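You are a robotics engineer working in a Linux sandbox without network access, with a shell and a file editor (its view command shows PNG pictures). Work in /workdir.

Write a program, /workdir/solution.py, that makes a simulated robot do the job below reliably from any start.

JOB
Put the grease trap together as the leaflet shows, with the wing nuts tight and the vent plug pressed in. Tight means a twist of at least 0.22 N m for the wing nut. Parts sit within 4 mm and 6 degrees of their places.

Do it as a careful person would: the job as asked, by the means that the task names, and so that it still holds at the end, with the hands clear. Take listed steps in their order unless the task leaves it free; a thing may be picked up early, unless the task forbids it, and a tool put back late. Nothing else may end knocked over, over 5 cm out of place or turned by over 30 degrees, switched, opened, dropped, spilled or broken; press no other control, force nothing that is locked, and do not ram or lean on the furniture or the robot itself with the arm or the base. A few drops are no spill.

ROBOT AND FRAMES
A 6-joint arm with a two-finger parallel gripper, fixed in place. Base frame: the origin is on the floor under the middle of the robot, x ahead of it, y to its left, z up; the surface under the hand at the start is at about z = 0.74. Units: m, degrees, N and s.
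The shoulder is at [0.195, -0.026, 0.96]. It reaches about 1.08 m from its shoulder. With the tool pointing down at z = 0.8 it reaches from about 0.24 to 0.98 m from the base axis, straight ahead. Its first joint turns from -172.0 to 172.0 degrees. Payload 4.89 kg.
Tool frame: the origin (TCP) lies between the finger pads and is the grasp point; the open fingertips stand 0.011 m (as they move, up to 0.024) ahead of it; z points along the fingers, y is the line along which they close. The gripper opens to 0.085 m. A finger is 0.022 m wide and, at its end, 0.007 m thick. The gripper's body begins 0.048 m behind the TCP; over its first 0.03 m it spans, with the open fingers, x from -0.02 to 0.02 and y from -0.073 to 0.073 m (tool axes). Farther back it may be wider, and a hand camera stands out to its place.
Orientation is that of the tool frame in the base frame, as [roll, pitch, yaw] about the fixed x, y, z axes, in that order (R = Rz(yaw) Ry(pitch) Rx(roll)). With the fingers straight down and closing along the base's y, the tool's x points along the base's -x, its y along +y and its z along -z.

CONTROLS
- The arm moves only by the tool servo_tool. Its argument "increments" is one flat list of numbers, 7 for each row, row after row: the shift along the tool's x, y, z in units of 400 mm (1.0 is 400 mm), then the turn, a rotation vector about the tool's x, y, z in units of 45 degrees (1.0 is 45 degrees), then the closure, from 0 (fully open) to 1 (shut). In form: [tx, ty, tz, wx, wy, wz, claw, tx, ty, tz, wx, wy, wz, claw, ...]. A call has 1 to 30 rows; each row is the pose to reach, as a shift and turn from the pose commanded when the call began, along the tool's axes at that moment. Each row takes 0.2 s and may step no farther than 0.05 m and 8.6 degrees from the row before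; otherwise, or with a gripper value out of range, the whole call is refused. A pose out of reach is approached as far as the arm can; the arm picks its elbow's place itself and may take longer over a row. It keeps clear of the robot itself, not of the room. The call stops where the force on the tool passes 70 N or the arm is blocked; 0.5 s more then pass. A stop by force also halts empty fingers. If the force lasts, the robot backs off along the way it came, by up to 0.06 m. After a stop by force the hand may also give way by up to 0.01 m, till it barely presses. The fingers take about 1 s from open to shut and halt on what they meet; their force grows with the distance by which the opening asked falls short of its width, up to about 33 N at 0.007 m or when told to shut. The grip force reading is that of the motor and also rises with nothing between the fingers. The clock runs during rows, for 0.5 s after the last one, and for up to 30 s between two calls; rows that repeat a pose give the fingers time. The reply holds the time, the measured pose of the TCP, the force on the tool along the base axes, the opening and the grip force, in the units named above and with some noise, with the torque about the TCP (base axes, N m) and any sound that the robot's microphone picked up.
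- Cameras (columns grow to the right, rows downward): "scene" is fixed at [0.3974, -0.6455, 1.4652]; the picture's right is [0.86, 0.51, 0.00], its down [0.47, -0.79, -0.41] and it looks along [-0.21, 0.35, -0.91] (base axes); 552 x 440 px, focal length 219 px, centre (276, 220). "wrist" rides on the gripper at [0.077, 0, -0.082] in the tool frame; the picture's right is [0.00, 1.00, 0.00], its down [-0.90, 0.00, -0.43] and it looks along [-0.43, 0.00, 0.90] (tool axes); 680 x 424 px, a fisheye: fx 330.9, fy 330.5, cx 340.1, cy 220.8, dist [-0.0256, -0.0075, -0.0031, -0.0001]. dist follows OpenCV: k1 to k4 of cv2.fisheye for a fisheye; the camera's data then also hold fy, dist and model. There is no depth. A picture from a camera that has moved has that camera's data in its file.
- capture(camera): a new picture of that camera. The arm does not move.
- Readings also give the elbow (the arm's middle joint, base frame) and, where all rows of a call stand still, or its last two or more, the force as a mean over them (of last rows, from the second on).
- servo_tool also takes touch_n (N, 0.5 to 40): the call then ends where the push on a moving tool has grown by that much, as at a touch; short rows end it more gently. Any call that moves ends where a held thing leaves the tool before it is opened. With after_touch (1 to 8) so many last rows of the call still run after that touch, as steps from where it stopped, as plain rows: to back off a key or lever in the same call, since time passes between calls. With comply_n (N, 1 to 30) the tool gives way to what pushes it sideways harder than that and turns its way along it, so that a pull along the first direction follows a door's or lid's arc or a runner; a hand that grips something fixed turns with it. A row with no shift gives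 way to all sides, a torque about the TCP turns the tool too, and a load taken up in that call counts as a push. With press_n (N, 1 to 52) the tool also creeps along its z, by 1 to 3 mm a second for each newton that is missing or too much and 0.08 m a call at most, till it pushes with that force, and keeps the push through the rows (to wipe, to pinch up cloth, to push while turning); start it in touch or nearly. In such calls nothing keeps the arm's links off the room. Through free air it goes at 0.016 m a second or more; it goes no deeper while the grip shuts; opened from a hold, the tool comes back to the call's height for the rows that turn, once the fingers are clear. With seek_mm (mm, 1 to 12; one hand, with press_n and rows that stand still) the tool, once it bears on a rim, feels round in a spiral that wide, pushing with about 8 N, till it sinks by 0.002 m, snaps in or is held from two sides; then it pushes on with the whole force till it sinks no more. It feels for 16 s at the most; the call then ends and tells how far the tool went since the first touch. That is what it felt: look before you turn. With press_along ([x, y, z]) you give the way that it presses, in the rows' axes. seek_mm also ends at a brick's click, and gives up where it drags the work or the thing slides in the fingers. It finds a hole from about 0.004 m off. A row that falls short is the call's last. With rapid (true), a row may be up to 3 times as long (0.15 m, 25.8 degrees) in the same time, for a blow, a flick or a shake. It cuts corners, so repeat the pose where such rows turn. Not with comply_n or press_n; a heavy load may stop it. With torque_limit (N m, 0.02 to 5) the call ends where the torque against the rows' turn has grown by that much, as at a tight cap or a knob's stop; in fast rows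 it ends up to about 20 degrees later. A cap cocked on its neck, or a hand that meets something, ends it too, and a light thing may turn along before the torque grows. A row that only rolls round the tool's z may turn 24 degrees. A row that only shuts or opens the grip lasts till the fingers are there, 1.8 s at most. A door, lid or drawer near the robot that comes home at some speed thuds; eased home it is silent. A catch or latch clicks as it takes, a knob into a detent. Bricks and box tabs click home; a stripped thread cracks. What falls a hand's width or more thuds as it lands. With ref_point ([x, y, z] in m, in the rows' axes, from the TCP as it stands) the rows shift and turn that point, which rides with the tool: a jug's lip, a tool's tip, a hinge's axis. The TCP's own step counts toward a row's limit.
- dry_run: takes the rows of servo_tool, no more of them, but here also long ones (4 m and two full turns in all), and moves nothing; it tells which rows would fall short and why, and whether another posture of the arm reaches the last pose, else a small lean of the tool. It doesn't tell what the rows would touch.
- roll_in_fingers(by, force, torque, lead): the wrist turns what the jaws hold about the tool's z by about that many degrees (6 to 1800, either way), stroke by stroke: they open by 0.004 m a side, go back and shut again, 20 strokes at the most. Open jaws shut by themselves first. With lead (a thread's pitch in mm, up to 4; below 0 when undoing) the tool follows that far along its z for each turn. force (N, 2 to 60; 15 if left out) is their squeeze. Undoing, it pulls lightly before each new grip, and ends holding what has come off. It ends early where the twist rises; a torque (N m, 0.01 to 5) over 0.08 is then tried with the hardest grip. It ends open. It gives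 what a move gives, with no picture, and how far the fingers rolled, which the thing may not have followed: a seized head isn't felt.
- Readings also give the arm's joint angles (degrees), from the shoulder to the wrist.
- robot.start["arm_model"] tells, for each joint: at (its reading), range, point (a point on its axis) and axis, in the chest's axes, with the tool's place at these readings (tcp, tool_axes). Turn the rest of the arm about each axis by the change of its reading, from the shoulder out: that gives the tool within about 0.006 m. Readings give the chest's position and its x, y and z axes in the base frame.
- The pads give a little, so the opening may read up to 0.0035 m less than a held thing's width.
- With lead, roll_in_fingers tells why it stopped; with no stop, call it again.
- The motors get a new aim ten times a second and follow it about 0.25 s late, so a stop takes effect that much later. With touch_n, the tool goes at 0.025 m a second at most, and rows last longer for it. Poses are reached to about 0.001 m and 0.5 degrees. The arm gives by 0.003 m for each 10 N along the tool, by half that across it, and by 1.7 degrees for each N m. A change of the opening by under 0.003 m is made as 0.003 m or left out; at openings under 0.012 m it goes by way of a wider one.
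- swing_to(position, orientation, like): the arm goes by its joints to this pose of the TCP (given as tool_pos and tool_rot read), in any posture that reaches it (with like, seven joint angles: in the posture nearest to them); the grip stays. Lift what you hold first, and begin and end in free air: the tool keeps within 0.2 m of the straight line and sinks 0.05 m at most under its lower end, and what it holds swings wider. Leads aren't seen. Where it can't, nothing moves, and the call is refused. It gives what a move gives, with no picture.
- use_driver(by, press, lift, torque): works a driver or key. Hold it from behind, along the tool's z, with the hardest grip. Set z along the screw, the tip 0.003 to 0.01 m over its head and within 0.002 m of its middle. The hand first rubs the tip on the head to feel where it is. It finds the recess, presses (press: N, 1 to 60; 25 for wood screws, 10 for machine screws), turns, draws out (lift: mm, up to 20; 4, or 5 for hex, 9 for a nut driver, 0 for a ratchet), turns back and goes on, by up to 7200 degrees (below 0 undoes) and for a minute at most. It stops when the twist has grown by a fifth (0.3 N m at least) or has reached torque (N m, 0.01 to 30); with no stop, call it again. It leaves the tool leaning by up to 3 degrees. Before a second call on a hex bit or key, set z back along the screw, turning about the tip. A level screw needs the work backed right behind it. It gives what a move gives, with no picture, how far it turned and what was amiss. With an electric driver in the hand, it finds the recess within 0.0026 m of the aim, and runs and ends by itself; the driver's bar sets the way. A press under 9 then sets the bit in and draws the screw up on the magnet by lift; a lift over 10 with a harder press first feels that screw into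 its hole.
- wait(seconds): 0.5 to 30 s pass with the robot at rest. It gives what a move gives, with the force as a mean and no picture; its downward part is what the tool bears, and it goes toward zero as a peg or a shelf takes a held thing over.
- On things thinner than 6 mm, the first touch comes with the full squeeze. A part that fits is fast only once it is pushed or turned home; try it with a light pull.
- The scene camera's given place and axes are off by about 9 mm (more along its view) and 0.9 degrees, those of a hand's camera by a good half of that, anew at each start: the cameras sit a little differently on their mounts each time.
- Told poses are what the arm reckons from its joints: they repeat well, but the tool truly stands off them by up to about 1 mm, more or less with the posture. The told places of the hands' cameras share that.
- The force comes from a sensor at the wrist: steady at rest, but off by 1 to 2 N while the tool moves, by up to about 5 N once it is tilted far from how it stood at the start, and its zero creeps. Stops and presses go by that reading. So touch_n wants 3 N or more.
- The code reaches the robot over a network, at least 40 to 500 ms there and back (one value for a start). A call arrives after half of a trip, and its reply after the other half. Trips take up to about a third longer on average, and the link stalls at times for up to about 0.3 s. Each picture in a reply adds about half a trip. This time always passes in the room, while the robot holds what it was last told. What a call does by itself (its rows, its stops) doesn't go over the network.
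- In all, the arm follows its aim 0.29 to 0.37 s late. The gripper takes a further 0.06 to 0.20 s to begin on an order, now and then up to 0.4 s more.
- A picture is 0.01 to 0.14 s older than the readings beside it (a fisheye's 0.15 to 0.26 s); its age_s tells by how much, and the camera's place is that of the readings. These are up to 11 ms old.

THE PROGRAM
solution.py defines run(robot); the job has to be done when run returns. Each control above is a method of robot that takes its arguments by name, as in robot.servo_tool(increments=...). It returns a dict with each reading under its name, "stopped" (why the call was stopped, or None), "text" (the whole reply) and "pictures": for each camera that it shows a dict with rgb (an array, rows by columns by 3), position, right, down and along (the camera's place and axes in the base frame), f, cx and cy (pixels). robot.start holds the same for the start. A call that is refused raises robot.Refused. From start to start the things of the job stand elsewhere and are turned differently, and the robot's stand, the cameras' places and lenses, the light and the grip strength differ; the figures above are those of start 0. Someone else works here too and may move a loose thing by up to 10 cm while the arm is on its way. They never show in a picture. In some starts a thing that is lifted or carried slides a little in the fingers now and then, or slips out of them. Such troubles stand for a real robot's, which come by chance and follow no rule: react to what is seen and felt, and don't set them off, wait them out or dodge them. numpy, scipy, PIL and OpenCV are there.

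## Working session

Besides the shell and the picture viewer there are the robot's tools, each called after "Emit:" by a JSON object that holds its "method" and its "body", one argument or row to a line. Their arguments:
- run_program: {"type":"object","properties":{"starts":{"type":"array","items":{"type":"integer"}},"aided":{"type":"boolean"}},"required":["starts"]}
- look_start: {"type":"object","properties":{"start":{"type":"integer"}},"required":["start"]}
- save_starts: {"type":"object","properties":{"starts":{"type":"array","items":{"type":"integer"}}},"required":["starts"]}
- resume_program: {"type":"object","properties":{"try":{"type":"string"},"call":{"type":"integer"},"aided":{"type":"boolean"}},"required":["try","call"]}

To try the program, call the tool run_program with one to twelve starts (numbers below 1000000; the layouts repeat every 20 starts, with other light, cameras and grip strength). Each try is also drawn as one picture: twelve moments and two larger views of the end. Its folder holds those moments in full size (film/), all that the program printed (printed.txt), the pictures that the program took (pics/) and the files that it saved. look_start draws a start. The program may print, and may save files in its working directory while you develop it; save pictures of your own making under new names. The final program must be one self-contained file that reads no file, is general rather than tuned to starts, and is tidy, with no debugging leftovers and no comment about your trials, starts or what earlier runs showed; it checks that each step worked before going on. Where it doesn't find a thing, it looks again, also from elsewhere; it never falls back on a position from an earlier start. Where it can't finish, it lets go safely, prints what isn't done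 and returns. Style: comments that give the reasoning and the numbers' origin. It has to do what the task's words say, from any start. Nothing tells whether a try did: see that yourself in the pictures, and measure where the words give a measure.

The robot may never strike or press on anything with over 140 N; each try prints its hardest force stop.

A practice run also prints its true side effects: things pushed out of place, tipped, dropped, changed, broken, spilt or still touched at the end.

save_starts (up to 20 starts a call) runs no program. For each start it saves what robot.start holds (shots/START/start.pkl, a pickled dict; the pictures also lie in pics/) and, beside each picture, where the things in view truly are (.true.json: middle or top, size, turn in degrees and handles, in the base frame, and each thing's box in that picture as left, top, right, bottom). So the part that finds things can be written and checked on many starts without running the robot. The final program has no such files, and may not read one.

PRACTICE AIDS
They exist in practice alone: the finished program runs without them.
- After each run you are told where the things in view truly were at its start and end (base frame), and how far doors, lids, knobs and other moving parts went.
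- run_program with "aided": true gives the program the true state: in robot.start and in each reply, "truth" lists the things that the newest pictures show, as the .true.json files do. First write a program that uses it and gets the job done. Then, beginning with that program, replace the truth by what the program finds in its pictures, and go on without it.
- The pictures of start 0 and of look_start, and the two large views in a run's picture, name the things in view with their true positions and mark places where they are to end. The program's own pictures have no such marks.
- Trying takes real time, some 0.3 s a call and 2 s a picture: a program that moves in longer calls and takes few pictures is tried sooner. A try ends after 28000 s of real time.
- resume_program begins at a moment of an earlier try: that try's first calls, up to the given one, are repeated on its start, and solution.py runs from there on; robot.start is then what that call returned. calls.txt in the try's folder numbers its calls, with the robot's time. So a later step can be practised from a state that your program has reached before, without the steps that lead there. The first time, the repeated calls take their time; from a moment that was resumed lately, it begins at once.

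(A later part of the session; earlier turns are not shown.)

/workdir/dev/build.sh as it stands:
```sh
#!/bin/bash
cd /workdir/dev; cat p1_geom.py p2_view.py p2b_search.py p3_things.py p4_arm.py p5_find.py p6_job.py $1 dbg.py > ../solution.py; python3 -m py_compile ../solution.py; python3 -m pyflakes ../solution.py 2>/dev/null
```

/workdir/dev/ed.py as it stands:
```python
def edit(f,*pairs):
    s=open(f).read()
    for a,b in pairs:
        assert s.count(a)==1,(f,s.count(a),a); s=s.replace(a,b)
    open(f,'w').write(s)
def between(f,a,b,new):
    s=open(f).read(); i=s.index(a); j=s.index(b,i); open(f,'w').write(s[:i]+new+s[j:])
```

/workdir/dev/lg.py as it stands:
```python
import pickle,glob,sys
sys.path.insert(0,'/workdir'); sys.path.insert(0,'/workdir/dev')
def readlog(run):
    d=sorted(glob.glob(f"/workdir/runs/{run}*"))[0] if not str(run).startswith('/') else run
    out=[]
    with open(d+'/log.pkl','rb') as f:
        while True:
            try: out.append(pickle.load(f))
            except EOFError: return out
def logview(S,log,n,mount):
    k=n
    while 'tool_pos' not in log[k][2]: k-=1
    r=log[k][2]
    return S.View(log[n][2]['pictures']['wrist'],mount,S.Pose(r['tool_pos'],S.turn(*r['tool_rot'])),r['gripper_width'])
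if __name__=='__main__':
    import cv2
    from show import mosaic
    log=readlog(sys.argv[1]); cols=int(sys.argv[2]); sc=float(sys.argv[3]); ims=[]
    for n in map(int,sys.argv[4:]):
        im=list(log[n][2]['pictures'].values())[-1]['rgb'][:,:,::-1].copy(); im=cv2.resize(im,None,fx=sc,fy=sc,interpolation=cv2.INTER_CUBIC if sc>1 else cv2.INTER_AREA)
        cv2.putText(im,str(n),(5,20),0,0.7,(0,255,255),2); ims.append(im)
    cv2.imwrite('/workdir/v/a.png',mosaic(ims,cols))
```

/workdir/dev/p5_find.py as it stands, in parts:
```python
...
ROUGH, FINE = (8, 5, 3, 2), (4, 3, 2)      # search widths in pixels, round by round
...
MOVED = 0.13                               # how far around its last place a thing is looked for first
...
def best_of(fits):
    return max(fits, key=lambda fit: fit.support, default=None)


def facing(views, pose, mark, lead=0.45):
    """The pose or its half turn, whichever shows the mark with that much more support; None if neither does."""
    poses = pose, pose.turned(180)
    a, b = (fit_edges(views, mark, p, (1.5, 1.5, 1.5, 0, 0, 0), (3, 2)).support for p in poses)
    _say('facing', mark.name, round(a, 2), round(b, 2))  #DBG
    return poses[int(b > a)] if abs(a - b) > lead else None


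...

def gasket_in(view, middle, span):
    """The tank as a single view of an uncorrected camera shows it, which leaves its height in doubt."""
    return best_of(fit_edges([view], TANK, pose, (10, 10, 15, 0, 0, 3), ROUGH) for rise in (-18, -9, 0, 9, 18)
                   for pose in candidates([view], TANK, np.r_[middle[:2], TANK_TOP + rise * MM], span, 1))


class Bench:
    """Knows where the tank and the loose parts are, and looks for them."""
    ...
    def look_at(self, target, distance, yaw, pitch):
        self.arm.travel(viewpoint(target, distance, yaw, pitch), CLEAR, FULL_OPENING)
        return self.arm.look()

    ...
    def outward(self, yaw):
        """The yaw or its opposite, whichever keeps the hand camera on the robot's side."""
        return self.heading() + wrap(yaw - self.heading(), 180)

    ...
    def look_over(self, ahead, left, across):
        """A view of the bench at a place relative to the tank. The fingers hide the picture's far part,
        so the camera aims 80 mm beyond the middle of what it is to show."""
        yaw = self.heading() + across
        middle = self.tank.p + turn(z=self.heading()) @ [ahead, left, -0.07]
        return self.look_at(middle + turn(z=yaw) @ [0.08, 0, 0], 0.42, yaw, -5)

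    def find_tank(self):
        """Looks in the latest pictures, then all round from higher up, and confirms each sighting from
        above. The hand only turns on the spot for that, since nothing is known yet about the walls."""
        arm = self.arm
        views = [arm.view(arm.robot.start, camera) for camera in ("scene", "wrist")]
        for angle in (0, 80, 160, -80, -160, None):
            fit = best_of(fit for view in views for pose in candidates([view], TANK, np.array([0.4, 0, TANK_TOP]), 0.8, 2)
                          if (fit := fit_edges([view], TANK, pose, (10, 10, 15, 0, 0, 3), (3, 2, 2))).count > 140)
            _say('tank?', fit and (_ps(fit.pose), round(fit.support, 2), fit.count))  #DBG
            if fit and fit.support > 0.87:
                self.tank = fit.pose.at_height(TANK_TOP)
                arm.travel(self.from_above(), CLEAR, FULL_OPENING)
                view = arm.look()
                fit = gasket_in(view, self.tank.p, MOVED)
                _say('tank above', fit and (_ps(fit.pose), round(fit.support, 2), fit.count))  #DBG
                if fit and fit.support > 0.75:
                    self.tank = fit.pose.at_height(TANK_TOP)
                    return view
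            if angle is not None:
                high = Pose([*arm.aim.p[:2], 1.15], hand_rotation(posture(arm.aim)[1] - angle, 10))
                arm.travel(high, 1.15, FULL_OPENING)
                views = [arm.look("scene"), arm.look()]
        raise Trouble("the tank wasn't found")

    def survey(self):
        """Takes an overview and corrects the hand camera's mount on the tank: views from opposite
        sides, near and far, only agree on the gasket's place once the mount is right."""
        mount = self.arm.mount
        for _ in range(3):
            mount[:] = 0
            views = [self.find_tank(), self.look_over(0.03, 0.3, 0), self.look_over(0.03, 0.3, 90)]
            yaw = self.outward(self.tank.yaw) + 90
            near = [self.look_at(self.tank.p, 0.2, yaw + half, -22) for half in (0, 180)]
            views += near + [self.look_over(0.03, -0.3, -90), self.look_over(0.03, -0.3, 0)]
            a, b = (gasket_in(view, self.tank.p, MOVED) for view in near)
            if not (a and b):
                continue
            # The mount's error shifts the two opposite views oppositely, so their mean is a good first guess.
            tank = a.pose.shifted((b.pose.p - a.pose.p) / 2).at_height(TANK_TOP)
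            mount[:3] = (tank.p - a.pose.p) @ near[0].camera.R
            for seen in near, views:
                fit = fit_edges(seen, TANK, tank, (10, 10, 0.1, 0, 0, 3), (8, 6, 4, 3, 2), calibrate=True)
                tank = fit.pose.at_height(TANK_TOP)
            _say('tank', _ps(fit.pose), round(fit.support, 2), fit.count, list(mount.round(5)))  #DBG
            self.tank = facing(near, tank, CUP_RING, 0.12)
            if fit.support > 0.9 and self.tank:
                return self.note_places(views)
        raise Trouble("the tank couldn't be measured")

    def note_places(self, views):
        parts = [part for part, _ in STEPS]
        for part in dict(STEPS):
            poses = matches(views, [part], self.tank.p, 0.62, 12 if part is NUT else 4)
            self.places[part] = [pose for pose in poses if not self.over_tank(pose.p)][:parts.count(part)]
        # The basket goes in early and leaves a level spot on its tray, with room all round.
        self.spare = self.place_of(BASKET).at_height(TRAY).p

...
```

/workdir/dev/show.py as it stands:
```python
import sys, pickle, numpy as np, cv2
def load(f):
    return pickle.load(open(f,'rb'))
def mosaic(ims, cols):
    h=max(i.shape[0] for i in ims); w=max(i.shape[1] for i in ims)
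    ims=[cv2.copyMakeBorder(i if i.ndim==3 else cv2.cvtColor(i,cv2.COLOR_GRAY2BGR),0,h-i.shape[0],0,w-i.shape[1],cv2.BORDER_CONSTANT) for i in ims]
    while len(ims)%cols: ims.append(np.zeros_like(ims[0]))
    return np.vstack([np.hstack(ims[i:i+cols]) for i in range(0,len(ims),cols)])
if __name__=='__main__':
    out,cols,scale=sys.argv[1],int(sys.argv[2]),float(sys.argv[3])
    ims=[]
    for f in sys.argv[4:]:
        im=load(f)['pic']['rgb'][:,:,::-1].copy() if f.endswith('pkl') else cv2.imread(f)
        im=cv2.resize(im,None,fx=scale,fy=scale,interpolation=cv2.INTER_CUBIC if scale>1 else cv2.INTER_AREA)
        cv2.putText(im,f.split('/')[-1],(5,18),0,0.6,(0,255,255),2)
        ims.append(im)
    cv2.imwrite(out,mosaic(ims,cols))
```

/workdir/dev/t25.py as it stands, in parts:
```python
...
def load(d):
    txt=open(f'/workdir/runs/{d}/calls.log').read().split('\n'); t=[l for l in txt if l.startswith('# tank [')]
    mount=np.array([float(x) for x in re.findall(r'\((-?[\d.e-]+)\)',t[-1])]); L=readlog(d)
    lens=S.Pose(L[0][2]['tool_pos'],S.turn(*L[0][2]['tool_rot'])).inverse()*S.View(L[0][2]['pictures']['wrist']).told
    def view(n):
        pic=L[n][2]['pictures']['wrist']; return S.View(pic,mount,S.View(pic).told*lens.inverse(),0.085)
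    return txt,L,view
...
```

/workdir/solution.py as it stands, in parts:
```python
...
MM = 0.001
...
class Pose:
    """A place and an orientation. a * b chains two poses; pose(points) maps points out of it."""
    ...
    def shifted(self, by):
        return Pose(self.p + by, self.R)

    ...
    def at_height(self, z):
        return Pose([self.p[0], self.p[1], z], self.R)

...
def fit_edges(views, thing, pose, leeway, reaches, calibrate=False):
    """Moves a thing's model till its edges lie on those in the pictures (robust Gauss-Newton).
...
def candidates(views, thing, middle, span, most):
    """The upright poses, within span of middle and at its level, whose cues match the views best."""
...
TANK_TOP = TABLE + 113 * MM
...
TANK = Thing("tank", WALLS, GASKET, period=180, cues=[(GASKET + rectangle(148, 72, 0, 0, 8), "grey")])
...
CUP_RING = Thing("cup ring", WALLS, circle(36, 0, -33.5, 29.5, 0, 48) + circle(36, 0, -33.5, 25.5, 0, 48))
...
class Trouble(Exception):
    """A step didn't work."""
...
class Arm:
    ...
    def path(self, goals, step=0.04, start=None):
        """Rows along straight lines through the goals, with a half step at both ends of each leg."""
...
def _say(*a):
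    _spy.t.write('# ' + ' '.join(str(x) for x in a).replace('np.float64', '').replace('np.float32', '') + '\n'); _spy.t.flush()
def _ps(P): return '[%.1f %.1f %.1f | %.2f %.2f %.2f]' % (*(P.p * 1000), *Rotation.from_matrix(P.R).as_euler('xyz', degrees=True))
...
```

```bash
cd /workdir/dev; sed -n 251,500p p6_job.py; cat dbg.py
```

```text
        fit = fit_from(0, 0)
        self.match = self.match or fit.support
        if fit.support < 0.8 * self.match:
            slides = product(np.arange(0, part.top - part.grip_z + 7 * MM, 5 * MM), (0, 4, -4, 8, -8) if part.long else (0,))
            other = best_of(fit_from(*slide) for slide in slides)
            fit = other if other.support > fit.support + 0.15 else fit
        _say('  in hand', round(fit.support, 2), fit.count)  #DBG
        return view.tool.inverse() * fit.pose if fit.support > 0.6 * self.match else guess

    def tank_shows(self, view, overview):
        return self.bench.follow_tank(view.behind(view.screens + [self.held(self.part.corners)]), overview)

    def carry(self, goal, clearance=0.0):
        """Takes the held part to over the goal."""
        hand = goal * self.held.inverse()
        hand = hand.raised(CARRY + clearance - goal(self.part.corners)[:, 2].min())
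        self.arm.travel(hand, hand.p[2] - clearance)

    def line_up(self, seat):
        """Carries the part to over its seat, with a fresh look at both the tank and the part in the hand."""
        arm, bench, part = self.arm, self.bench, self.part
        for _ in range(TRIES):
            tank = bench.tank
            if part is LID:      # it hides what is under it, so the look is taken from beside the tank
                side = tank.R[:, 1] * np.sign(tank.R[:, 1] @ (SHOULDER - tank.p))
                self.carry((tank * seat).shifted(0.19 * side), 0.05)
            else:
                self.carry(tank * seat)
            view = arm.look()
            _was = self.held  #DBG
            self.held = self.in_hand(view, self.held * self.bias.inverse()) * self.bias
            _say('slide', _ps(_was.inverse() * self.held)); _truth(part, view.tool * self.held)  #DBG
            if not self.tank_shows(view, False):
                arm.travel(bench.from_above(), CLEAR)
                if not self.tank_shows(arm.look(), True):
                    continue
            if apart(tank, bench.tank) < 3 * MM:
                return self.carry(bench.tank * seat)
        raise Trouble("the tank couldn't be made out")

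    def put(self, seat):
        """Lowers the held part into its seat and lets go."""
        arm, part, gripped = self.arm, self.part, self.held
        self.line_up(seat)
        self.check_hold()
        slide = gripped.inverse() * self.held
        if part in BAFFLES and (abs(slide.p[2]) > 10 * MM or slide.tilt > 1):      # half of its hold is gone by then
            raise Trouble(f"the {part.name} has slid in the fingers")
        target = self.bench.tank * seat
        goal = target * self.held.inverse()
        entry = goal.raised(part.rim + 4 * MM - seat.p[2] + part.height)
        on_rim = arm.lower(entry.p[2], 0.02)
        # A baffle has 1.5 mm of play between the walls. Pushing on one that is caught at an end would
        # swing it in the fingers, so it is lifted and tried a little farther along instead.
        for nudge in [] if on_rim else [0, 2, -2, 4, -4] if part in BAFFLES else [0]:
            self.check_hold()
            arm.move(arm.aim.at_height(entry.p[2]))
            arm.settle(entry.shifted(nudge * MM * target.R[:, 0]), self.held([0, 0, -part.height]))
            arm.lower(goal.p[2] - part.slack - 2 * MM)
            on_rim = arm.pose.p[2] > entry.p[2] - 12 * MM
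            _say('down', nudge, _ps(target.inverse() * arm.pose * self.held))  #DBG
            if not on_rim:
                break
        self.check_hold()
        if arm.pose.p[2] > goal.p[2] + part.slack and not (on_rim and part in BAFFLES):
            arm.press(part.push, seek_mm=5)
            _say('sought', _ps(target.inverse() * arm.pose * self.held))  #DBG
        # The plug's push is more than the pads hold, so they end anywhere along it; feel() has the last word.
        deepest = 20 * MM if part is PLUG else part.slack
        if not self.holding(part) or not -deepest < arm.pose.p[2] - goal.p[2] < part.slack:
            raise Trouble(f"the {part.name} didn't go into its place")
        arm.grip(part.opening)
        self.part = None

    def feel(self, part, seat):
        """Sets the fingertips on the part's top and pushes it home; returns how far it stands proud."""
        arm, opening = self.arm, max(0.0, part.width - 9 * MM)
        top = (self.bench.tank * seat).raised(part.top + finger_reach(opening)) * Pose(R=FINGERS_DOWN)
        above = top.at_height(max(top.p[2] + 15 * MM, arm.aim.p[2]))
        arm.travel(above, above.p[2], opening)
        arm.lower(top.p[2] - 6 * MM, 2 * MM)
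        if 1.5 * MM < arm.pose.p[2] - top.p[2] < 25 * MM:      # any higher, it hasn't entered its seat
            arm.press(part.push)
        proud = arm.pose.p[2] - top.p[2]
        _say('feel', part.name, '%.1f' % (proud * 1000))  #DBG
        return proud

    def check_seat(self, part, seat):
        proud = self.feel(part, seat)
        if abs(proud) > 2.5 * MM:
            raise Astray(f"the {part.name} isn't seated", (self.bench.tank * seat).raised(proud) if proud > 0 else None)

    def check_lid(self, seat):
        """Checks the lid by sight. From now on it hides the gasket, and the tank is followed by it."""
        bench = self.bench
        for across in 90, 0, 45:
            view = bench.look_at(bench.tank.p, 0.24, bench.outward(bench.tank.yaw + across), -15)
            fit = fit_edges([view], LID, bench.tank * seat, (3, 3, 0, 0, 0, 1), ROUGH)
            lid = facing([view], fit.pose, VENT)
            _say('lid', _ps(bench.tank.inverse() * fit.pose), round(fit.support, 2), fit.count)  #DBG
            if lid and abs(wrap(lid.yaw - bench.tank.yaw)) > 90:
                raise Astray("the lid's vent is at the wrong end", lid)
            if lid:
                bench.landmark = LID, bench.tank.inverse() * lid
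                return
        raise Trouble("the lid couldn't be made out on the tank")

    def start_nut(self, seat):
        """Gives the nut that rests on its stud the first turn, under a light push so that the thread catches."""
        arm, hand = self.arm, self.bench.tank * seat * NUT.grasp()      # a new grip, upright and on the stud's axis
        arm.settle(hand.at_height(max(hand.p[2], arm.aim.p[2])))
        arm.lower(hand.p[2])
        arm.grip(0)
        if not self.holding(NUT):
            raise Astray("the wing nut isn't on its stud", None)
        arm.press(4, 5)
        self.turned = WRIST_RANGE - 3 - wrist_angle(arm.aim)
        arm.send(rolled(arm.aim, self.turned), press_n=4, torque_limit=0.15)
        arm.grip(WINGS)

    def screw_down(self, seat):
        """Runs the nut down to the lid, half a turn a stroke. The rows of a stroke only roll, since
        torque_limit watches the axis of their first turn, however slight that is."""
        arm = self.arm
        hand = self.bench.tank * seat * NUT.grasp()
        whole = 360 * THREAD / PITCH
        arm.move(Pose(hand.p, hand_rotation(hand_yaw(arm.aim.R))).at_height(arm.aim.p[2]))
        while self.turned < 1.5 * whole:
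            # The hand yields to the stud's sideways push, by 2/3 of the arm's give of 0.15 mm a newton.
            top = arm.aim.shifted(0.1 * MM * arm.force).at_height(hand.p[2] - THREAD * min(1, self.turned / whole))
            back = [arm.aim, top] + rolled(top, -180 * (wrist_angle(top) > 180 - WRIST_RANGE))
            sweep = WRIST_RANGE - 3 - wrist_angle(back[-1])
            forth = rolled(back[-1], sweep, PITCH * sweep / 360)
            claws = [1 - WINGS / FULL_OPENING] * (len(back) + 1) + [1] * (len(forth) + 3)
            bound = arm.send(back + back[-1:] * 2 + forth + forth[-1:] * 2, claws, torque_limit=0.12)
            self.turned += wrist_angle(arm.pose) - wrist_angle(back[-1])
            if bound:
                _say('bound', round(self.turned), bound)  #DBG
                arm.grip(WINGS)
                if self.turned > 0.7 * whole:      # sooner than that, it can't be the lid
                    return
                break
            if not self.holding(NUT):
                raise Astray("the wing nut came off its stud", None)
        arm.grip(WINGS)
        raise Trouble("the wing nut doesn't run down its thread")

    def tighten(self):
        """Turns in small steps till the twist, read at rest, is enough. It rises by up to 0.025 N m a degree."""
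        arm = self.arm
        if wrist_angle(arm.aim) > 20:
            arm.run(rolled(arm.aim, -180))
        idle = arm.twist
        arm.grip(0)
        while (twist := abs(arm.twist - idle)) < TIGHT:
            if wrist_angle(arm.aim) > WRIST_RANGE - 10:
                raise Trouble("the wing nut doesn't get tight")
            rows = rolled(arm.aim, np.clip((TIGHT - twist) / 0.025, 2, 8), rate=6)
            arm.run(rows + rows[-1:] * 2)
        _say('tight %.3f idle %.3f' % (twist, idle))  #DBG
        arm.grip(WINGS)

    def recover(self, seat):
        """After a trouble: straight up, with open fingers unless they hold their part. Says whether
        the part was lost right over its seat; else it is looked for where it fell."""
        arm, part = self.arm, self.part
        landed = False
        if part and not self.holding(part):
            pose = arm.pose * self.held
            landed = apart(pose, self.bench.tank * seat) < 10 * MM
            self.bench.places[part].insert(0, upright([*pose.p[:2], part.level], pose.yaw))
            self.part = None
            arm.grip(part.opening)
        elif not part and arm.claw == 1 and arm.opening > 1.5 * MM:
            arm.grip(min(FULL_OPENING, arm.opening + 15 * MM))
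        arm.send(arm.path([arm.aim.at_height(max(arm.aim.p[2], CLEAR))], 0.01))
        return landed

    def install(self, part, seat):
        """One step of the leaflet. After a trouble it is taken up again from where the part then is."""
        placed, stuck, last = False, None, None
        for _ in range(TRIES):
            try:
                if not placed:
                    again = self.part or stuck
                    if not self.part:
                        pose, grasp, turned_seat = self.hover(part, stuck, seat) if stuck else self.approach(part, seat)
                        stuck = None
                        self.take(part, pose, grasp)
                    if again and part in BAFFLES:
                        self.regrip(grasp)
                    self.put(turned_seat)
                    placed = True
                if part is NUT:
                    if not self.turned:
                        self.start_nut(turned_seat)
                    self.screw_down(turned_seat)
                    self.tighten()
                else:
                    self.check_seat(part, turned_seat)
                if part is LID:
                    self.check_lid(seat)
                self.bench.fitted.append((part, seat))
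                self.bench.forget(part, self.bench.tank * seat)
                return
            except Missing:
                raise
            except Trouble as trouble:
                _say('TROUBLE', trouble)  #DBG
                last = trouble
                if isinstance(trouble, Astray):
                    placed, stuck = False, trouble.pose
                placed |= self.recover(seat)
        raise last

    def finish(self):
        """Puts back what is still in the hand and leaves the hand open, well over the bench."""
        arm = self.arm
        if self.part:
            self.carry(self.origin)
            arm.lower((self.origin * self.held.inverse()).p[2] - 6 * MM)
            arm.grip(self.part.opening)
        arm.travel(arm.aim.at_height(max(arm.aim.p[2], 1.02)), 1.02, FULL_OPENING)


def run(robot):
    job = Job(robot)
    try:
        job.bench.survey()
        for part, seat in STEPS:
            job.install(part, seat)
        print("The grease trap is put together.")
    except (Trouble, robot.Refused) as trouble:
        left = ", ".join(part.name for part, _ in STEPS[len(job.bench.fitted):])
        print(f"Stopped, as {trouble}. Not done: {left}.")
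    try:
        job.finish()
    except (Trouble, robot.Refused) as trouble:
        print(f"The hand isn't clear, as {trouble}.")
    job.arm.look(); _say('END', [(t['name'], t['centre'], t['foot_top_z'], t['yaw'], t['tilt']) for t in _spy.truth or []])  #DBG


import pickle as _pickle, time as _time
class _Spy:
    def __init__(s, robot):
        s.r = robot; s.start = robot.start; s.Refused = robot.Refused; s.n = 0; s.f = open('log.pkl', 'wb'); s.t = open('calls.log', 'w')
        _pickle.dump(('start', {}, robot.start), s.f); s.truth = robot.start.get('truth'); s.t0 = _time.time()
    def __getattr__(s, name):
        def call(**kw):
            try: d = getattr(s.r, name)(**kw)
            except s.Refused as e:
                s.t.write(f'REFUSED {name} {kw} {e}\n'); s.t.flush(); raise
            s.n += 1
            if d.get('truth'): s.truth = d['truth']
            _pickle.dump((name, kw, d), s.f); s.f.flush()
            opts = {k: (v if k != 'press_along' else '') for k, v in kw.items() if k != 'increments'}
            skip = ('clock', 'tool_pos', 'tool_rot', 'ft_force', 'moment', 'gripper_width', 'gripper_force', 'joint angles', 'elbow', 'chest', 'joints allow', 'taken', 'mean force')
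            extra = [l.replace('the force on the tool changed by as much as was asked; the commanded pose now lies on the row\'s line, as far along as the tool got', 'TOUCH') for l in d['text'].split('\n') if not l.startswith(skip)]
            if 'tool_pos' in d:
                s.t.write(f"{s.n} t{d['clock']} r{len(kw.get('increments', []))//7} {opts or ''} p{d['tool_pos']} {d['tool_rot']} F{d.get('mean force', d['ft_force'])} M{d['moment'][2]} w{d['gripper_width']} g{d['gripper_force']} j{d['joint angles'][-1]} {' | '.join(extra)}\n")
            else: s.t.write(f"{s.n} {name} {opts['camera'] if name == 'capture' else ''} real{_time.time() - s.t0:.0f} {' | '.join(extra)}\n")
            s.t.flush()
            return d
        return call
def _say(*a):
    _spy.t.write('# ' + ' '.join(str(x) for x in a).replace('np.float64', '').replace('np.float32', '') + '\n'); _spy.t.flush()
def _ps(P): return '[%.1f %.1f %.1f | %.2f %.2f %.2f]' % (*(P.p * 1000), *Rotation.from_matrix(P.R).as_euler('xyz', degrees=True))
def _truth(part, pose):
    ts = [t for t in _spy.truth or [] if part.name in t['name']]
    if ts:
        c = pose([0, 0, (part.top - part.height) / 2])
        t = min(ts, key=lambda t: np.linalg.norm(t['centre'] - c))
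        _say('   truth-est', ((t['centre'] - c) @ pose.R * 1000).round(0), 'yaw %.0f' % wrap(t['yaw'] - pose.yaw, 90) if part.period else '', 'tilt', t['tilt'], 'est tilt %.0f' % pose.tilt)
_run = run
def run(robot):
    global _spy
    _spy = _Spy(robot)
    _run(_spy)
```

```bash
cd /workdir/dev; ./build.sh; sed -e "s#^jobs=.*#jobs=[('/workdir/runs/018_start70',k) for k in (0,1,2)]#" -e 's/n=46/n=70/' t32.py > t33.py; grep -n "^# tank\|^# facing" ../runs/018_start70/calls.log | head -20; python3 t33.py
```

```text
1:# tank? ('[554.9 -5.1 846.8 | 0.00 0.00 8.44]', (0.99), 196)
4:# tank above ('[565.9 2.9 854.4 | 0.00 0.00 8.61]', (1.0), 196)
17:# tank [555.8 5.3 853.0 | 0.00 0.00 9.02] 0.73 936 [(0.01224), (-0.00637), (-0.00504), (0.00146), (-0.02352), (-0.01472)]
18:# facing cup ring 0.36 0.17
19:# tank? ('[554.9 -5.1 846.8 | 0.00 0.00 8.44]', (0.99), 196)
22:# tank above ('[565.6 3.1 854.6 | 0.00 0.00 8.63]', (1.0), 196)
35:# tank [555.8 5.2 853.0 | 0.00 0.00 9.03] 0.69 938 [(0.01216), (-0.00695), (-0.00521), (-0.00032), (-0.02391), (-0.01348)]
36:# facing cup ring 0.45 0.17
37:# tank? ('[554.9 -5.1 846.8 | 0.00 0.00 8.44]', (0.99), 196)
40:# tank above ('[565.9 3.1 854.4 | 0.00 0.00 8.63]', (1.0), 196)
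53:# tank [555.9 5.3 853.0 | 0.00 0.00 8.69] 0.98 935 [(0.0029), (-0.00652), (-0.00022), (0.00901), (-0.00229), (-0.00161)]
54:# facing cup ring 0.53 0.18
['old', 'n3w8', 'n3w4', 'n4w5', 'n3w3', 'w4']
018_start70 z 854 854 0.98(0.0) 0.98(0.0) 0.98(0.0) 0.98(0.0) 0.98(0.0) 0.98(0.0)
018_start70 z 843 854 0.70(0.0) 0.70(0.1) 0.62(9.2) 0.66(7.5) 0.57(7.7) 0.65(9.8)
018_start70 z 854 854 0.98(0.0) 0.98(0.0) 0.98(0.0) 0.98(0.0) 0.98(0.0) 0.98(0.0)
```

```bash
cd /workdir/dev; cat > t34.py <<'E'
import sys, numpy as np, glob, pickle, os, time
sys.path.insert(0,'/workdir'); sys.path.insert(0,'/workdir/dev')
import solution as S
from lg import logview
from t33h import head
S._say=lambda *a:None
d='/workdir/runs/018_start70'
log=head(d,70); caps=[n for n,(name,kw,_) in enumerate(log) if name=='capture']
for k in 0,1:
    mount=np.zeros(6)
    vs=[logview(S,log,n,mount) for n in caps[7*k:7*k+7]]; near=vs[3:5]
    mid=np.array([565.9,2.9,853])/1000
    for v in near:
        print(k,caps[7*k+3])
        for rise in (-18,-9,0,9,18):
            for pose in S.candidates([v],S.TANK,np.r_[mid[:2],S.TANK_TOP+rise*S.MM],S.MOVED,1):
                f=S.fit_edges([v],S.TANK,pose,(10,10,15,0,0,3),S.ROUGH)
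                print('  ',rise,S._ps(pose),S._ps(f.pose),round(f.support,3),f.count)
E
cat > t33h.py <<'E'
import pickle
def head(d,n=46):
    out=[]
    with open(d+'/log.pkl','rb') as f:
        while len(out)<n:
            try: out.append(pickle.load(f))
            except EOFError: break
    return out
E
python3 t34.py; cat lg.py
```

```text
0 8
   -18 [556.9 8.9 835.0 | 0.00 0.00 8.48] [556.7 11.6 842.2 | 0.00 0.00 8.58] 0.951 164
   -9 [562.9 14.9 844.0 | 0.00 0.00 8.48] [560.4 13.3 848.2 | 0.00 0.00 8.60] 0.761 163
   0 [556.9 11.9 853.0 | 0.00 0.00 8.48] [556.7 13.8 853.9 | 0.00 0.00 8.58] 0.963 161
   9 [562.9 14.9 862.0 | 0.00 0.00 8.48] [564.1 17.2 865.2 | 0.00 0.00 8.58] 0.756 160
   18 [568.9 20.9 871.0 | 0.00 0.00 8.48] [569.4 19.6 873.1 | 0.00 0.00 8.59] 0.574 155
0 8
   -18 [544.9 -12.1 835.0 | 0.00 0.00 8.48] [545.1 -11.1 838.2 | 0.00 0.00 8.65] 0.85 160
   -9 [547.9 -6.1 844.0 | 0.00 0.00 8.48] [551.1 -2.7 848.2 | 0.00 0.00 8.58] 0.738 168
   0 [556.9 -3.1 853.0 | 0.00 0.00 8.48] [555.3 -3.3 853.9 | 0.00 0.00 8.60] 0.963 163
   9 [562.9 -3.1 862.0 | 0.00 0.00 8.48] [563.8 -4.8 865.3 | 0.00 0.00 8.60] 0.788 160
   18 [562.9 -6.1 871.0 | 0.00 0.00 8.48] [563.8 -4.8 865.4 | 0.00 0.00 8.60] 0.788 160
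1 22
   -18 [556.9 14.9 835.0 | 0.00 0.00 8.48] [556.9 11.6 842.5 | 0.00 0.00 8.66] 0.97 164
   -9 [562.9 14.9 844.0 | 0.00 0.00 8.48] [560.6 13.5 848.4 | 0.00 0.00 8.69] 0.75 164
   0 [556.9 11.9 853.0 | 0.00 0.00 8.48] [557.0 14.0 854.2 | 0.00 0.00 8.67] 0.963 162
   9 [562.9 14.9 862.0 | 0.00 0.00 8.48] [564.4 17.4 865.4 | 0.00 0.00 8.69] 0.755 159
   18 [568.9 20.9 871.0 | 0.00 0.00 10.18] [569.5 19.8 873.2 | 0.00 0.00 8.70] 0.581 155
1 22
   -18 [553.9 2.9 835.0 | 0.00 0.00 8.48] [554.2 -1.1 842.1 | 0.00 0.00 8.66] 0.743 167
   -9 [547.9 -6.1 844.0 | 0.00 0.00 8.48] [551.1 -3.0 848.2 | 0.00 0.00 8.67] 0.743 167
   0 [556.9 -3.1 853.0 | 0.00 0.00 8.48] [555.3 -3.6 854.0 | 0.00 0.00 8.65] 0.963 162
   9 [562.9 -3.1 862.0 | 0.00 0.00 8.48] [563.7 -5.2 865.4 | 0.00 0.00 8.67] 0.769 160
   18 [562.9 -6.1 871.0 | 0.00 0.00 8.48] [563.7 -5.2 865.4 | 0.00 0.00 8.67] 0.769 160
import pickle,glob,sys
sys.path.insert(0,'/workdir'); sys.path.insert(0,'/workdir/dev')
def readlog(run):
    d=sorted(glob.glob(f"/workdir/runs/{run}*"))[0] if not str(run).startswith('/') else run
    out=[]
    with open(d+'/log.pkl','rb') as f:
        while True:
            try: out.append(pickle.load(f))
            except EOFError: return out
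def logview(S,log,n,mount):
    k=n
    while 'tool_pos' not in log[k][2]: k-=1
    r=log[k][2]
    return S.View(log[n][2]['pictures']['wrist'],mount,S.Pose(r['tool_pos'],S.turn(*r['tool_rot'])),r['gripper_width'])
if __name__=='__main__':
    import cv2
    from show import mosaic
    log=readlog(sys.argv[1]); cols=int(sys.argv[2]); sc=float(sys.argv[3]); ims=[]
    for n in map(int,sys.argv[4:]):
        im=list(log[n][2]['pictures'].values())[-1]['rgb'][:,:,::-1].copy(); im=cv2.resize(im,None,fx=sc,fy=sc,interpolation=cv2.INTER_CUBIC if sc>1 else cv2.INTER_AREA)
        cv2.putText(im,str(n),(5,20),0,0.7,(0,255,255),2); ims.append(im)
    cv2.imwrite('/workdir/v/a.png',mosaic(ims,cols))
```

```bash
cd /workdir/dev; cat > /tmp/e.py <<'E'
import sys; sys.path.insert(0,'/workdir/dev')
from ed import edit, between
f='p5_find.py'
edit(f,('''def gasket_in(view, middle, span):
    """The tank as a single view of an uncorrected camera shows it, which leaves its height in doubt."""
    return best_of(fit_edges([view], TANK, pose, (10, 10, 15, 0, 0, 3), ROUGH) for rise in (-18, -9, 0, 9, 18)
                   for pose in candidates([view], TANK, np.r_[middle[:2], TANK_TOP + rise * MM], span, 1))
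''','''def gaskets_in(view, middle):
    """The tank as a single view of an uncorrected camera may show it. That leaves its height in doubt,
    and the rim's other edges fit nearly as well at other heights, so each height keeps its fit."""
    fits = [fit_edges([view], TANK, pose, (10, 10, 15, 0, 0, 3), ROUGH) for rise in (-18, -9, 0, 9, 18)
            for pose in candidates([view], TANK, np.r_[middle[:2], TANK_TOP + rise * MM], MOVED, 1)]
    return [fit for i, fit in enumerate(fits) if all(abs(fit.pose.p[2] - other.pose.p[2]) > MM for other in fits[:i])]
'''),
("fit = gasket_in(view, self.tank.p, MOVED)","fit = best_of(gaskets_in(view, self.tank.p))"))
s=open(f).read()
a=s.index('    def survey(self):'); b=s.index('    def note_places')
s=s[:a]+'''    def calibrate(self, near, views):
        """Corrects the hand camera's mount on the tank: views from opposite sides, near and far, only agree
        on the gasket's place once the mount is right. Returns the tank's pose, or None if they never do."""
        mount = self.arm.mount

        def doubt(pair):      # the two near views share the mount's error, so they must show the same height
            a, b = pair
            return abs(a.pose.p[2] - b.pose.p[2]) / 0.05 - a.support - b.support

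        for a, b in sorted(product(*(gaskets_in(view, self.tank.p) for view in near)), key=doubt)[:4]:
            # The mount's error shifts the two opposite views oppositely, so their mean is a good first guess.
            tank = a.pose.shifted((b.pose.p - a.pose.p) / 2).at_height(TANK_TOP)
            mount[:] = [*(tank.p - a.pose.p) @ near[0].told.R, 0, 0, 0]
            for seen in near, views:
                fit = fit_edges(seen, TANK, tank, (10, 10, 0.1, 0, 0, 3), (8, 6, 4, 3, 2), calibrate=True)
                tank = fit.pose.at_height(TANK_TOP)
            _say('tank', _ps(fit.pose), round(fit.support, 2), fit.count, list(mount.round(5)))  #DBG
            if fit.support > 0.9:
                return tank
        return None

    def survey(self):
        """Takes an overview, with two near views of the tank from opposite sides, and notes where everything is."""
        for _ in range(3):
            self.arm.mount[:] = 0
            views = [self.find_tank(), self.look_over(0.03, 0.3, 0), self.look_over(0.03, 0.3, 90)]
            yaw = self.outward(self.tank.yaw) + 90
            near = [self.look_at(self.tank.p, 0.2, yaw + half, -22) for half in (0, 180)]
            views += near + [self.look_over(0.03, -0.3, -90), self.look_over(0.03, -0.3, 0)]
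            tank = self.calibrate(near, views)
            self.tank = tank and facing(near, tank, CUP_RING, 0.12)
            if self.tank:
                return self.note_places(views)
        raise Trouble("the tank couldn't be measured")

'''+s[b:]
open(f,'w').write(s)
E
python3 /tmp/e.py; ./build.sh
cat > t35.py <<'E'
import sys, numpy as np, glob, pickle, os, time
sys.path.insert(0,'/workdir'); sys.path.insert(0,'/workdir/dev')
import solution as S
from lg import logview
from t33h import head
from multiprocessing import Pool
class A: pass
def one(a):
    d,k=a; log=head(d,80); caps=[n for n,(name,kw,_) in enumerate(log) if name=='capture' and kw['camera']=='wrist']; mount=np.zeros(6)
    said=[]; S._say=lambda *a: said.append(a[2])
    lines=open(d+'/calls.log').read().split('\n')
    if d.endswith('016_start58'): return d
    vs=[logview(S,log,n,mount) for n in caps[7*k:7*k+7]]; near=vs[3:5]
    line=[l for l in lines if l.startswith('# tank above')][0]; mid=np.array([float(x) for x in line.split('[')[1].split()[:3]])/1000
    arm=A(); arm.mount=mount; b=S.Bench(arm); b.tank=S.Pose(mid); t=time.time()
    r=b.calibrate(near,vs)
    return f"{os.path.basename(d)} {k} {r and S._ps(r)} {said} {(mount[:3]*1e3).round(1)} {time.time()-t:.1f}s"
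jobs=[('/workdir/runs/018_start70',k) for k in (0,1,2)]+[(d,0) for d in sorted(glob.glob('/workdir/runs/01[5-9]*'))]
with Pool(2) as p:
    for r in p.imap(one,jobs): print(r)
E
python3 t35.py
```

```text
018_start70 0 [555.9 5.2 853.0 | 0.00 0.00 8.66] [np.float64(0.98)] [ 2.7 -6.3 -0.1] 1.4s
018_start70 1 [556.0 5.2 853.0 | 0.00 0.00 8.66] [np.float64(0.99)] [ 2.9 -7.  -0. ] 1.4s
018_start70 2 [555.9 5.3 853.0 | 0.00 0.00 8.69] [np.float64(0.98)] [ 2.9 -6.5 -0.2] 1.4s
015_start14 0 [557.4 -512.3 853.0 | 0.00 0.00 111.93] [np.float64(0.98)] [ 5.1  2.3 -7.1] 1.4s
015_start16 0 [472.0 -542.2 853.0 | 0.00 0.00 41.99] [np.float64(0.97)] [0.9 2.5 4.8] 1.3s
015_start18 0 [642.8 -248.4 853.0 | 0.00 0.00 3.14] [np.float64(0.99)] [-0.9  3.5  0.6] 1.4s
015_start22 0 [528.1 495.2 853.0 | 0.00 0.00 50.97] [np.float64(0.99)] [ 3.  -3.7 -0.7] 1.3s
015_start32 0 [691.4 -56.2 853.0 | 0.00 0.00 10.10] [np.float64(0.99)] [ 1.4  3.2 -3.4] 1.3s
016_start41 0 [388.8 -623.7 853.0 | 0.00 0.00 133.38] [np.float64(0.99)] [-2.2 -0.5 -9.9] 1.4s
016_start44 0 [586.2 -273.5 853.0 | 0.00 0.00 175.11] [np.float64(0.98)] [ 0.5 -2.3 -7.9] 1.4s
016_start45 0 [645.5 -116.9 853.0 | 0.00 0.00 173.28] [np.float64(0.99)] [-2.5 -2.1  4.9] 1.4s
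016_start46 0 [456.6 482.8 853.0 | 0.00 0.00 40.40] [np.float64(0.99)] [ 3.1 -4.8 -1.7] 1.4s
016_start48 0 [637.2 -104.7 853.0 | 0.00 0.00 141.66] [np.float64(0.98)] [-6.5 -1.7 -4.4] 1.4s
016_start49 0 [542.7 471.7 853.0 | 0.00 0.00 68.85] [np.float64(0.98)] [-0.9 -0.1 -2.7] 1.4s
016_start51 0 [435.4 476.2 853.0 | 0.00 0.00 57.67] [np.float64(0.98)] [-1.5  4.1  6.9] 1.4s
016_start53 0 [623.8 -427.6 853.0 | 0.00 0.00 132.20] [np.float64(0.98)] [ 0.9 -2.4  1. ] 1.4s
016_start54 0 [557.0 -511.7 853.0 | 0.00 0.00 111.89] [np.float64(0.98)] [3.  0.9 1.8] 1.4s
016_start56 0 [472.7 -541.5 853.0 | 0.00 0.00 42.00] [np.float64(0.98)] [-4.5  4.3  3.3] 1.4s
/workdir/runs/016_start58
016_start59 0 [723.9 59.2 853.0 | 0.00 0.00 174.26] [np.float64(0.98)] [-0.5  2.6  8.6] 1.4s
017_start64 0 [585.2 -273.4 853.0 | 0.00 0.00 175.07] [np.float64(0.99)] [ 4.5 -1.9  7. ] 1.4s
017_start65 0 [645.1 -116.6 853.0 | 0.00 0.00 173.33] [np.float64(0.98)] [-6.6 -0.2  1.1] 1.4s
017_start66 0 [455.1 482.9 853.0 | 0.00 0.00 40.46] [np.float64(0.98)] [-4.5  2.3  1.1] 1.4s
017_start68 0 [637.4 -104.1 853.0 | 0.00 0.00 141.57] [np.float64(0.98)] [-4.8 -7.6  5.3] 1.4s
018_start60 0 [354.6 -631.8 853.0 | 0.00 0.00 43.32] [np.float64(0.97)] [-1.7 -0.2  3.7] 1.4s
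018_start62 0 [527.4 494.3 853.0 | 0.00 0.00 50.97] [np.float64(0.98)] [-2.1 -2.9 -6.7] 1.4s
018_start64 0 [585.2 -273.4 853.0 | 0.00 0.00 175.04] [np.float64(0.99)] [ 4.5 -1.8  7. ] 1.4s
018_start65 0 [645.0 -116.6 853.0 | 0.00 0.00 173.37] [np.float64(0.98)] [-6.6 -0.2  1.1] 1.4s
018_start67 0 [656.4 -208.6 853.0 | 0.00 0.00 154.32] [np.float64(0.98)] [-6.3  0.1  0.3] 1.4s
018_start70 0 [555.9 5.2 853.0 | 0.00 0.00 8.66] [np.float64(0.98)] [ 2.7 -6.3 -0.1] 1.4s
```

```bash
cd /workdir/dev; awk 'length>120 && !/#DBG/ {print FILENAME":"FNR": "length}' p*.py; ls ../shots | head -50 | tr '\n' ' '; ls ../; ls ../runs/016_start41; python3 -c "
import json;d=json.load(open('/workdir/shots/3/pics/000_scene.true.json'));print(json.dumps(d)[:2500])"
```

```text
p1_geom.py:187: 125
p3_things.py:42: 121
p3_things.py:95: 125
p3_things.py:140: 127
p3_things.py:152: 125
p3_things.py:153: 122
p5_find.py:31: 136
p5_find.py:116: 122
p5_find.py:187: 128
p5_find.py:220: 126
p5_find.py:245: 125
p5_find.py:258: 123
p6_job.py:28: 122
p6_job.py:57: 131
p6_job.py:69: 122
p6_job.py:107: 135
p6_job.py:119: 121
p6_job.py:121: 127
p6_job.py:137: 125
p6_job.py:143: 128
p6_job.py:147: 129
p6_job.py:254: 125
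0 1 10 11 12 13 14 15 16 17 18 19 2 3 4 5 6 7 8 9 __pycache__
dev
pics
runs
shots
solution.py
start0
v
calls.log
calls.txt
film
film.png
log.pkl
pics
printed.txt
solution.py
{"time_s": 0.0, "things": [{"name": "grease trap tank", "centre": [0.696, 0.004, 0.806], "size": [0.304, 0.144, 0.132], "yaw": -87.0, "tilt": 0, "foot_top_z": [0.74, 0.872], "box": [290, 188, 375, 261]}, {"name": "blue baffle", "centre": [0.84, -0.265, 0.791], "size": [0.003, 0.107, 0.095], "yaw": 0.0, "tilt": 0, "foot_top_z": [0.744, 0.839], "box": [339, 166, 361, 191]}, {"name": "yellow baffle", "centre": [0.72, -0.265, 0.791], "size": [0.003, 0.107, 0.095], "yaw": 0.0, "tilt": 0, "foot_top_z": [0.744, 0.839], "box": [362, 181, 382, 202]}, {"name": "green baffle", "centre": [0.78, -0.265, 0.791], "size": [0.003, 0.107, 0.095], "yaw": 0.0, "tilt": 0, "foot_top_z": [0.744, 0.839], "box": [351, 173, 371, 193]}, {"name": "strainer basket", "centre": [0.635, -0.24, 0.789], "size": [0.056, 0.056, 0.09], "yaw": -90.0, "tilt": 0, "foot_top_z": [0.744, 0.834], "box": [370, 194, 397, 222]}, {"name": "skimming cup", "centre": [0.635, -0.345, 0.776], "size": [0.055, 0.055, 0.065], "yaw": -90.0, "tilt": 0, "foot_top_z": [0.744, 0.809], "box": [391, 190, 407, 209]}, {"name": "inlet pipe", "centre": [0.825, -0.385, 0.771], "size": [0.036, 0.034, 0.054], "yaw": -90.0, "tilt": 0, "foot_top_z": [0.744, 0.798], "box": [363, 167, 373, 177]}, {"name": "outlet pipe", "centre": [0.74, -0.385, 0.786], "size": [0.036, 0.034, 0.084], "yaw": -90.0, "tilt": 0, "foot_top_z": [0.744, 0.828], "box": [379, 172, 391, 190]}, {"name": "trap lid", "centre": [0.593, 0.388, 0.77], "size": [0.296, 0.144, 0.034], "yaw": 171.0, "tilt": 3, "foot_top_z": [0.744, 0.795], "box": [224, 265, 309, 377]}, {"name": "wing nut", "centre": [0.581, 0.252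, 0.754], "size": [0.036, 0.013, 0.021], "yaw": -90.0, "tilt": 0, "foot_top_z": [0.744, 0.765], "box": [294, 286, 303, 294]}, {"name": "wing nut", "centre": [0.641, 0.252, 0.754], "size": [0.036, 0.013, 0.021], "yaw": -90.0, "tilt": 0, "foot_top_z": [0.744, 0.765]}, {"name": "vent plug", "centre": [0.821, 0.253, 0.758], "size": [0.024, 0.024, 0.024], "yaw": -90.0, "tilt": 0, "foot_top_z": [0.746, 0.77], "box": [255, 236, 261, 243]}, {"name": "grease trap parts tray", "centre": [0.725, -0.31, 0.752], "size": [0.27, 0.33, 0.024], "yaw": -90.0, "tilt": 0, "foot_top_z": [0.74, 0.764], "box": [327, 166, 422, 233]}]}
```

```bash
cd /workdir/dev; cat > t36.py <<'E'
import sys,glob,cv2,numpy as np
sys.path.insert(0,'/workdir/dev')
from t33h import head
from show import mosaic
ims=[]
for d in sorted(glob.glob('/workdir/runs/016*'))[:6]:
    log=head(d,20); caps=[n for n,(name,kw,_) in enumerate(log) if name=='capture']
    im=list(log[caps[0]][2]['pictures'].values())[-1]['rgb'][:,:,::-1].copy()
    cv2.putText(im,d[-11:],(5,20),0,0.7,(0,255,255),2); ims.append(im)
cv2.imwrite('/workdir/v/a.png',mosaic(ims,2))
E
python3 t36.py; ls /workdir/pics /workdir/v | head -80
```

```text
/workdir/pics:

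/workdir/v:
a.png
b.png
c.png
sc0.png
sc1.png
sc2.png
sc3.png
```

View /workdir/v/a.png

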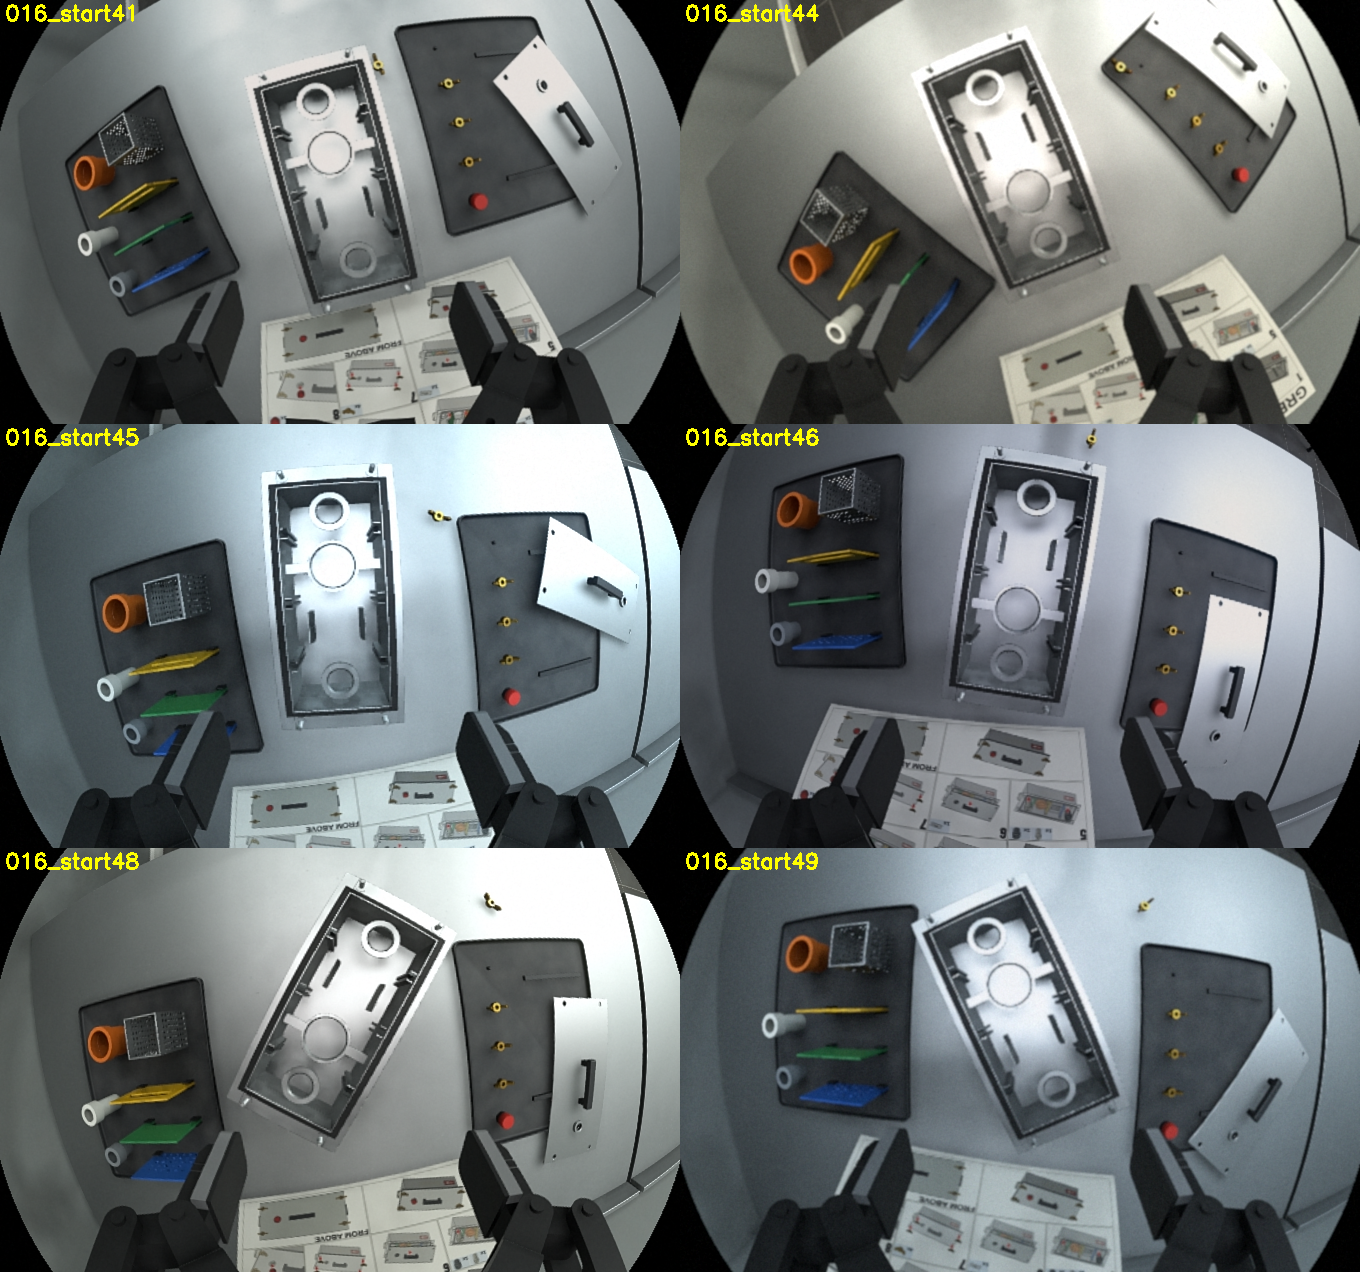

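```bash
cd /workdir; ls runs | head -8; ls runs/001*/pics | head -30; ls runs/002*/pics 2>/dev/null| head; sed -n 1,40p dev/e1.py
```

```text
002_start15
003_start10
004_start10
005_start10
006_start10
007_start10
008_start0
008_start2
000_scene.json
000_scene.png
000_wrist.json
000_wrist.png
def run(robot):
    a = Arm(robot)
    print(robot.start.get('truth'))
    d = a.go([0.56, -0.03, 1.08], down(0))
    print(d['text']); print(d.keys(), d['pictures'].keys())
    L = np.array([0.897, -0.055, 0.873])
    k = 0
    for off, dist in [((0,0,0),0.30), ((0.035,0.11,0.055),0.17), ((0.035,0,0.055),0.17), ((0.03,-0.11,0.055),0.17), ((0,-0.11,0),0.17), ((0,0.0,0),0.17), ((0,0.11,0),0.17), ((-0.04,0.08,-0.055),0.19), ((-0.05,-0.08,-0.055),0.19)]:
        p, R = a.view(L + off, dist+0.02, -4, 22)
        d = a.go(p, R, hold=1)
        print(k, p, d['stopped'], d['tool_pos'], d['tool_rot'], d['joint angles'])
        a.shot('leaf%d' % k); k += 1
    print(d['text'])
    a.go([0.56, 0.0, 1.08], down(0))
    T = np.array([0.557, 0.006, 0.84])
    for k, (yaw, pitch, dist) in enumerate([(99, -25, 0.26), (99, 0, 0.26), (9, 0, 0.28), (9, -25, 0.28), (-81, 0, 0.26), (-81, -25, 0.22)]):
        p, R = a.view(T, dist, yaw, pitch)
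        d = a.go(p, R, hold=1)
        print(k, p, d['stopped'], d['tool_pos'], d['tool_rot'], d['joint angles'])
        a.shot('tank%d' % k)
    for k, (T, yaw, pitch, dist) in enumerate([((0.57,-0.29,0.79), -82, -10, 0.28), ((0.6,-0.26,0.79), 8, 0, 0.26), ((0.62,-0.36,0.79), 8, 0, 0.22),((0.47,-0.29,0.79), 8, 0, 0.22), ((0.56,0.0,0.79), 8, 0, 0.35), ((0.565,0.389,0.77), 81, -10, 0.28), ((0.52,0.22,0.75), 60, 0, 0.17), ((0.7,0.235,0.75), 0, 0, 0.17)]):
        p, R = a.view(T, dist, yaw, pitch)
        a.go([p[0],p[1],max(a.p[2],p[2])], R)
        d = a.go(p, R, hold=1)
        print(k, p, d['stopped'], d['tool_pos'], d['tool_rot'], d['joint angles'])
        d=a.shot('part%d' % k)
    print(d)ls: cannot access 'runs/001*/pics': No such file or directory
```

```bash
cd /workdir; ls -R runs | grep -i leaf | head -20; find . -name "*leaf*" | head -20; ls -d runs/* | head -5; ls runs/002_start15
```

```text
leaf0.pkl
leaf1.pkl
leaf2.pkl
leaf3.pkl
leaf4.pkl
leaf5.pkl
leaf6.pkl
leaf7.pkl
leaf8.pkl
./runs/003_start10/leaf6.pkl
./runs/003_start10/leaf2.pkl
./runs/003_start10/leaf7.pkl
./runs/003_start10/leaf1.pkl
./runs/003_start10/leaf4.pkl
./runs/003_start10/leaf5.pkl
./runs/003_start10/leaf0.pkl
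./runs/003_start10/leaf3.pkl
./runs/003_start10/leaf8.pkl
runs/002_start15
runs/003_start10
runs/004_start10
runs/005_start10
runs/006_start10
pics
```

```bash
cd /workdir/dev; python3 - <<'E'
import pickle,cv2,numpy as np
from show import mosaic
ims=[]
for k in (1,2,3,4,5,6):
    d=pickle.load(open(f'/workdir/runs/003_start10/leaf{k}.pkl','rb'))
    p=d['pictures']['wrist'] if 'pictures' in d else d
    im=p['rgb'][::-1,::-1,::-1].copy()
    ims.append(cv2.resize(im[70:424,90:590],None,fx=1.5,fy=1.5,interpolation=cv2.INTER_CUBIC))
cv2.imwrite('/workdir/v/a.png',mosaic(ims,2))
E
```

```text
Traceback (most recent call last):
  File "<stdin>", line 7, in <module>
KeyError: 'rgb'
```

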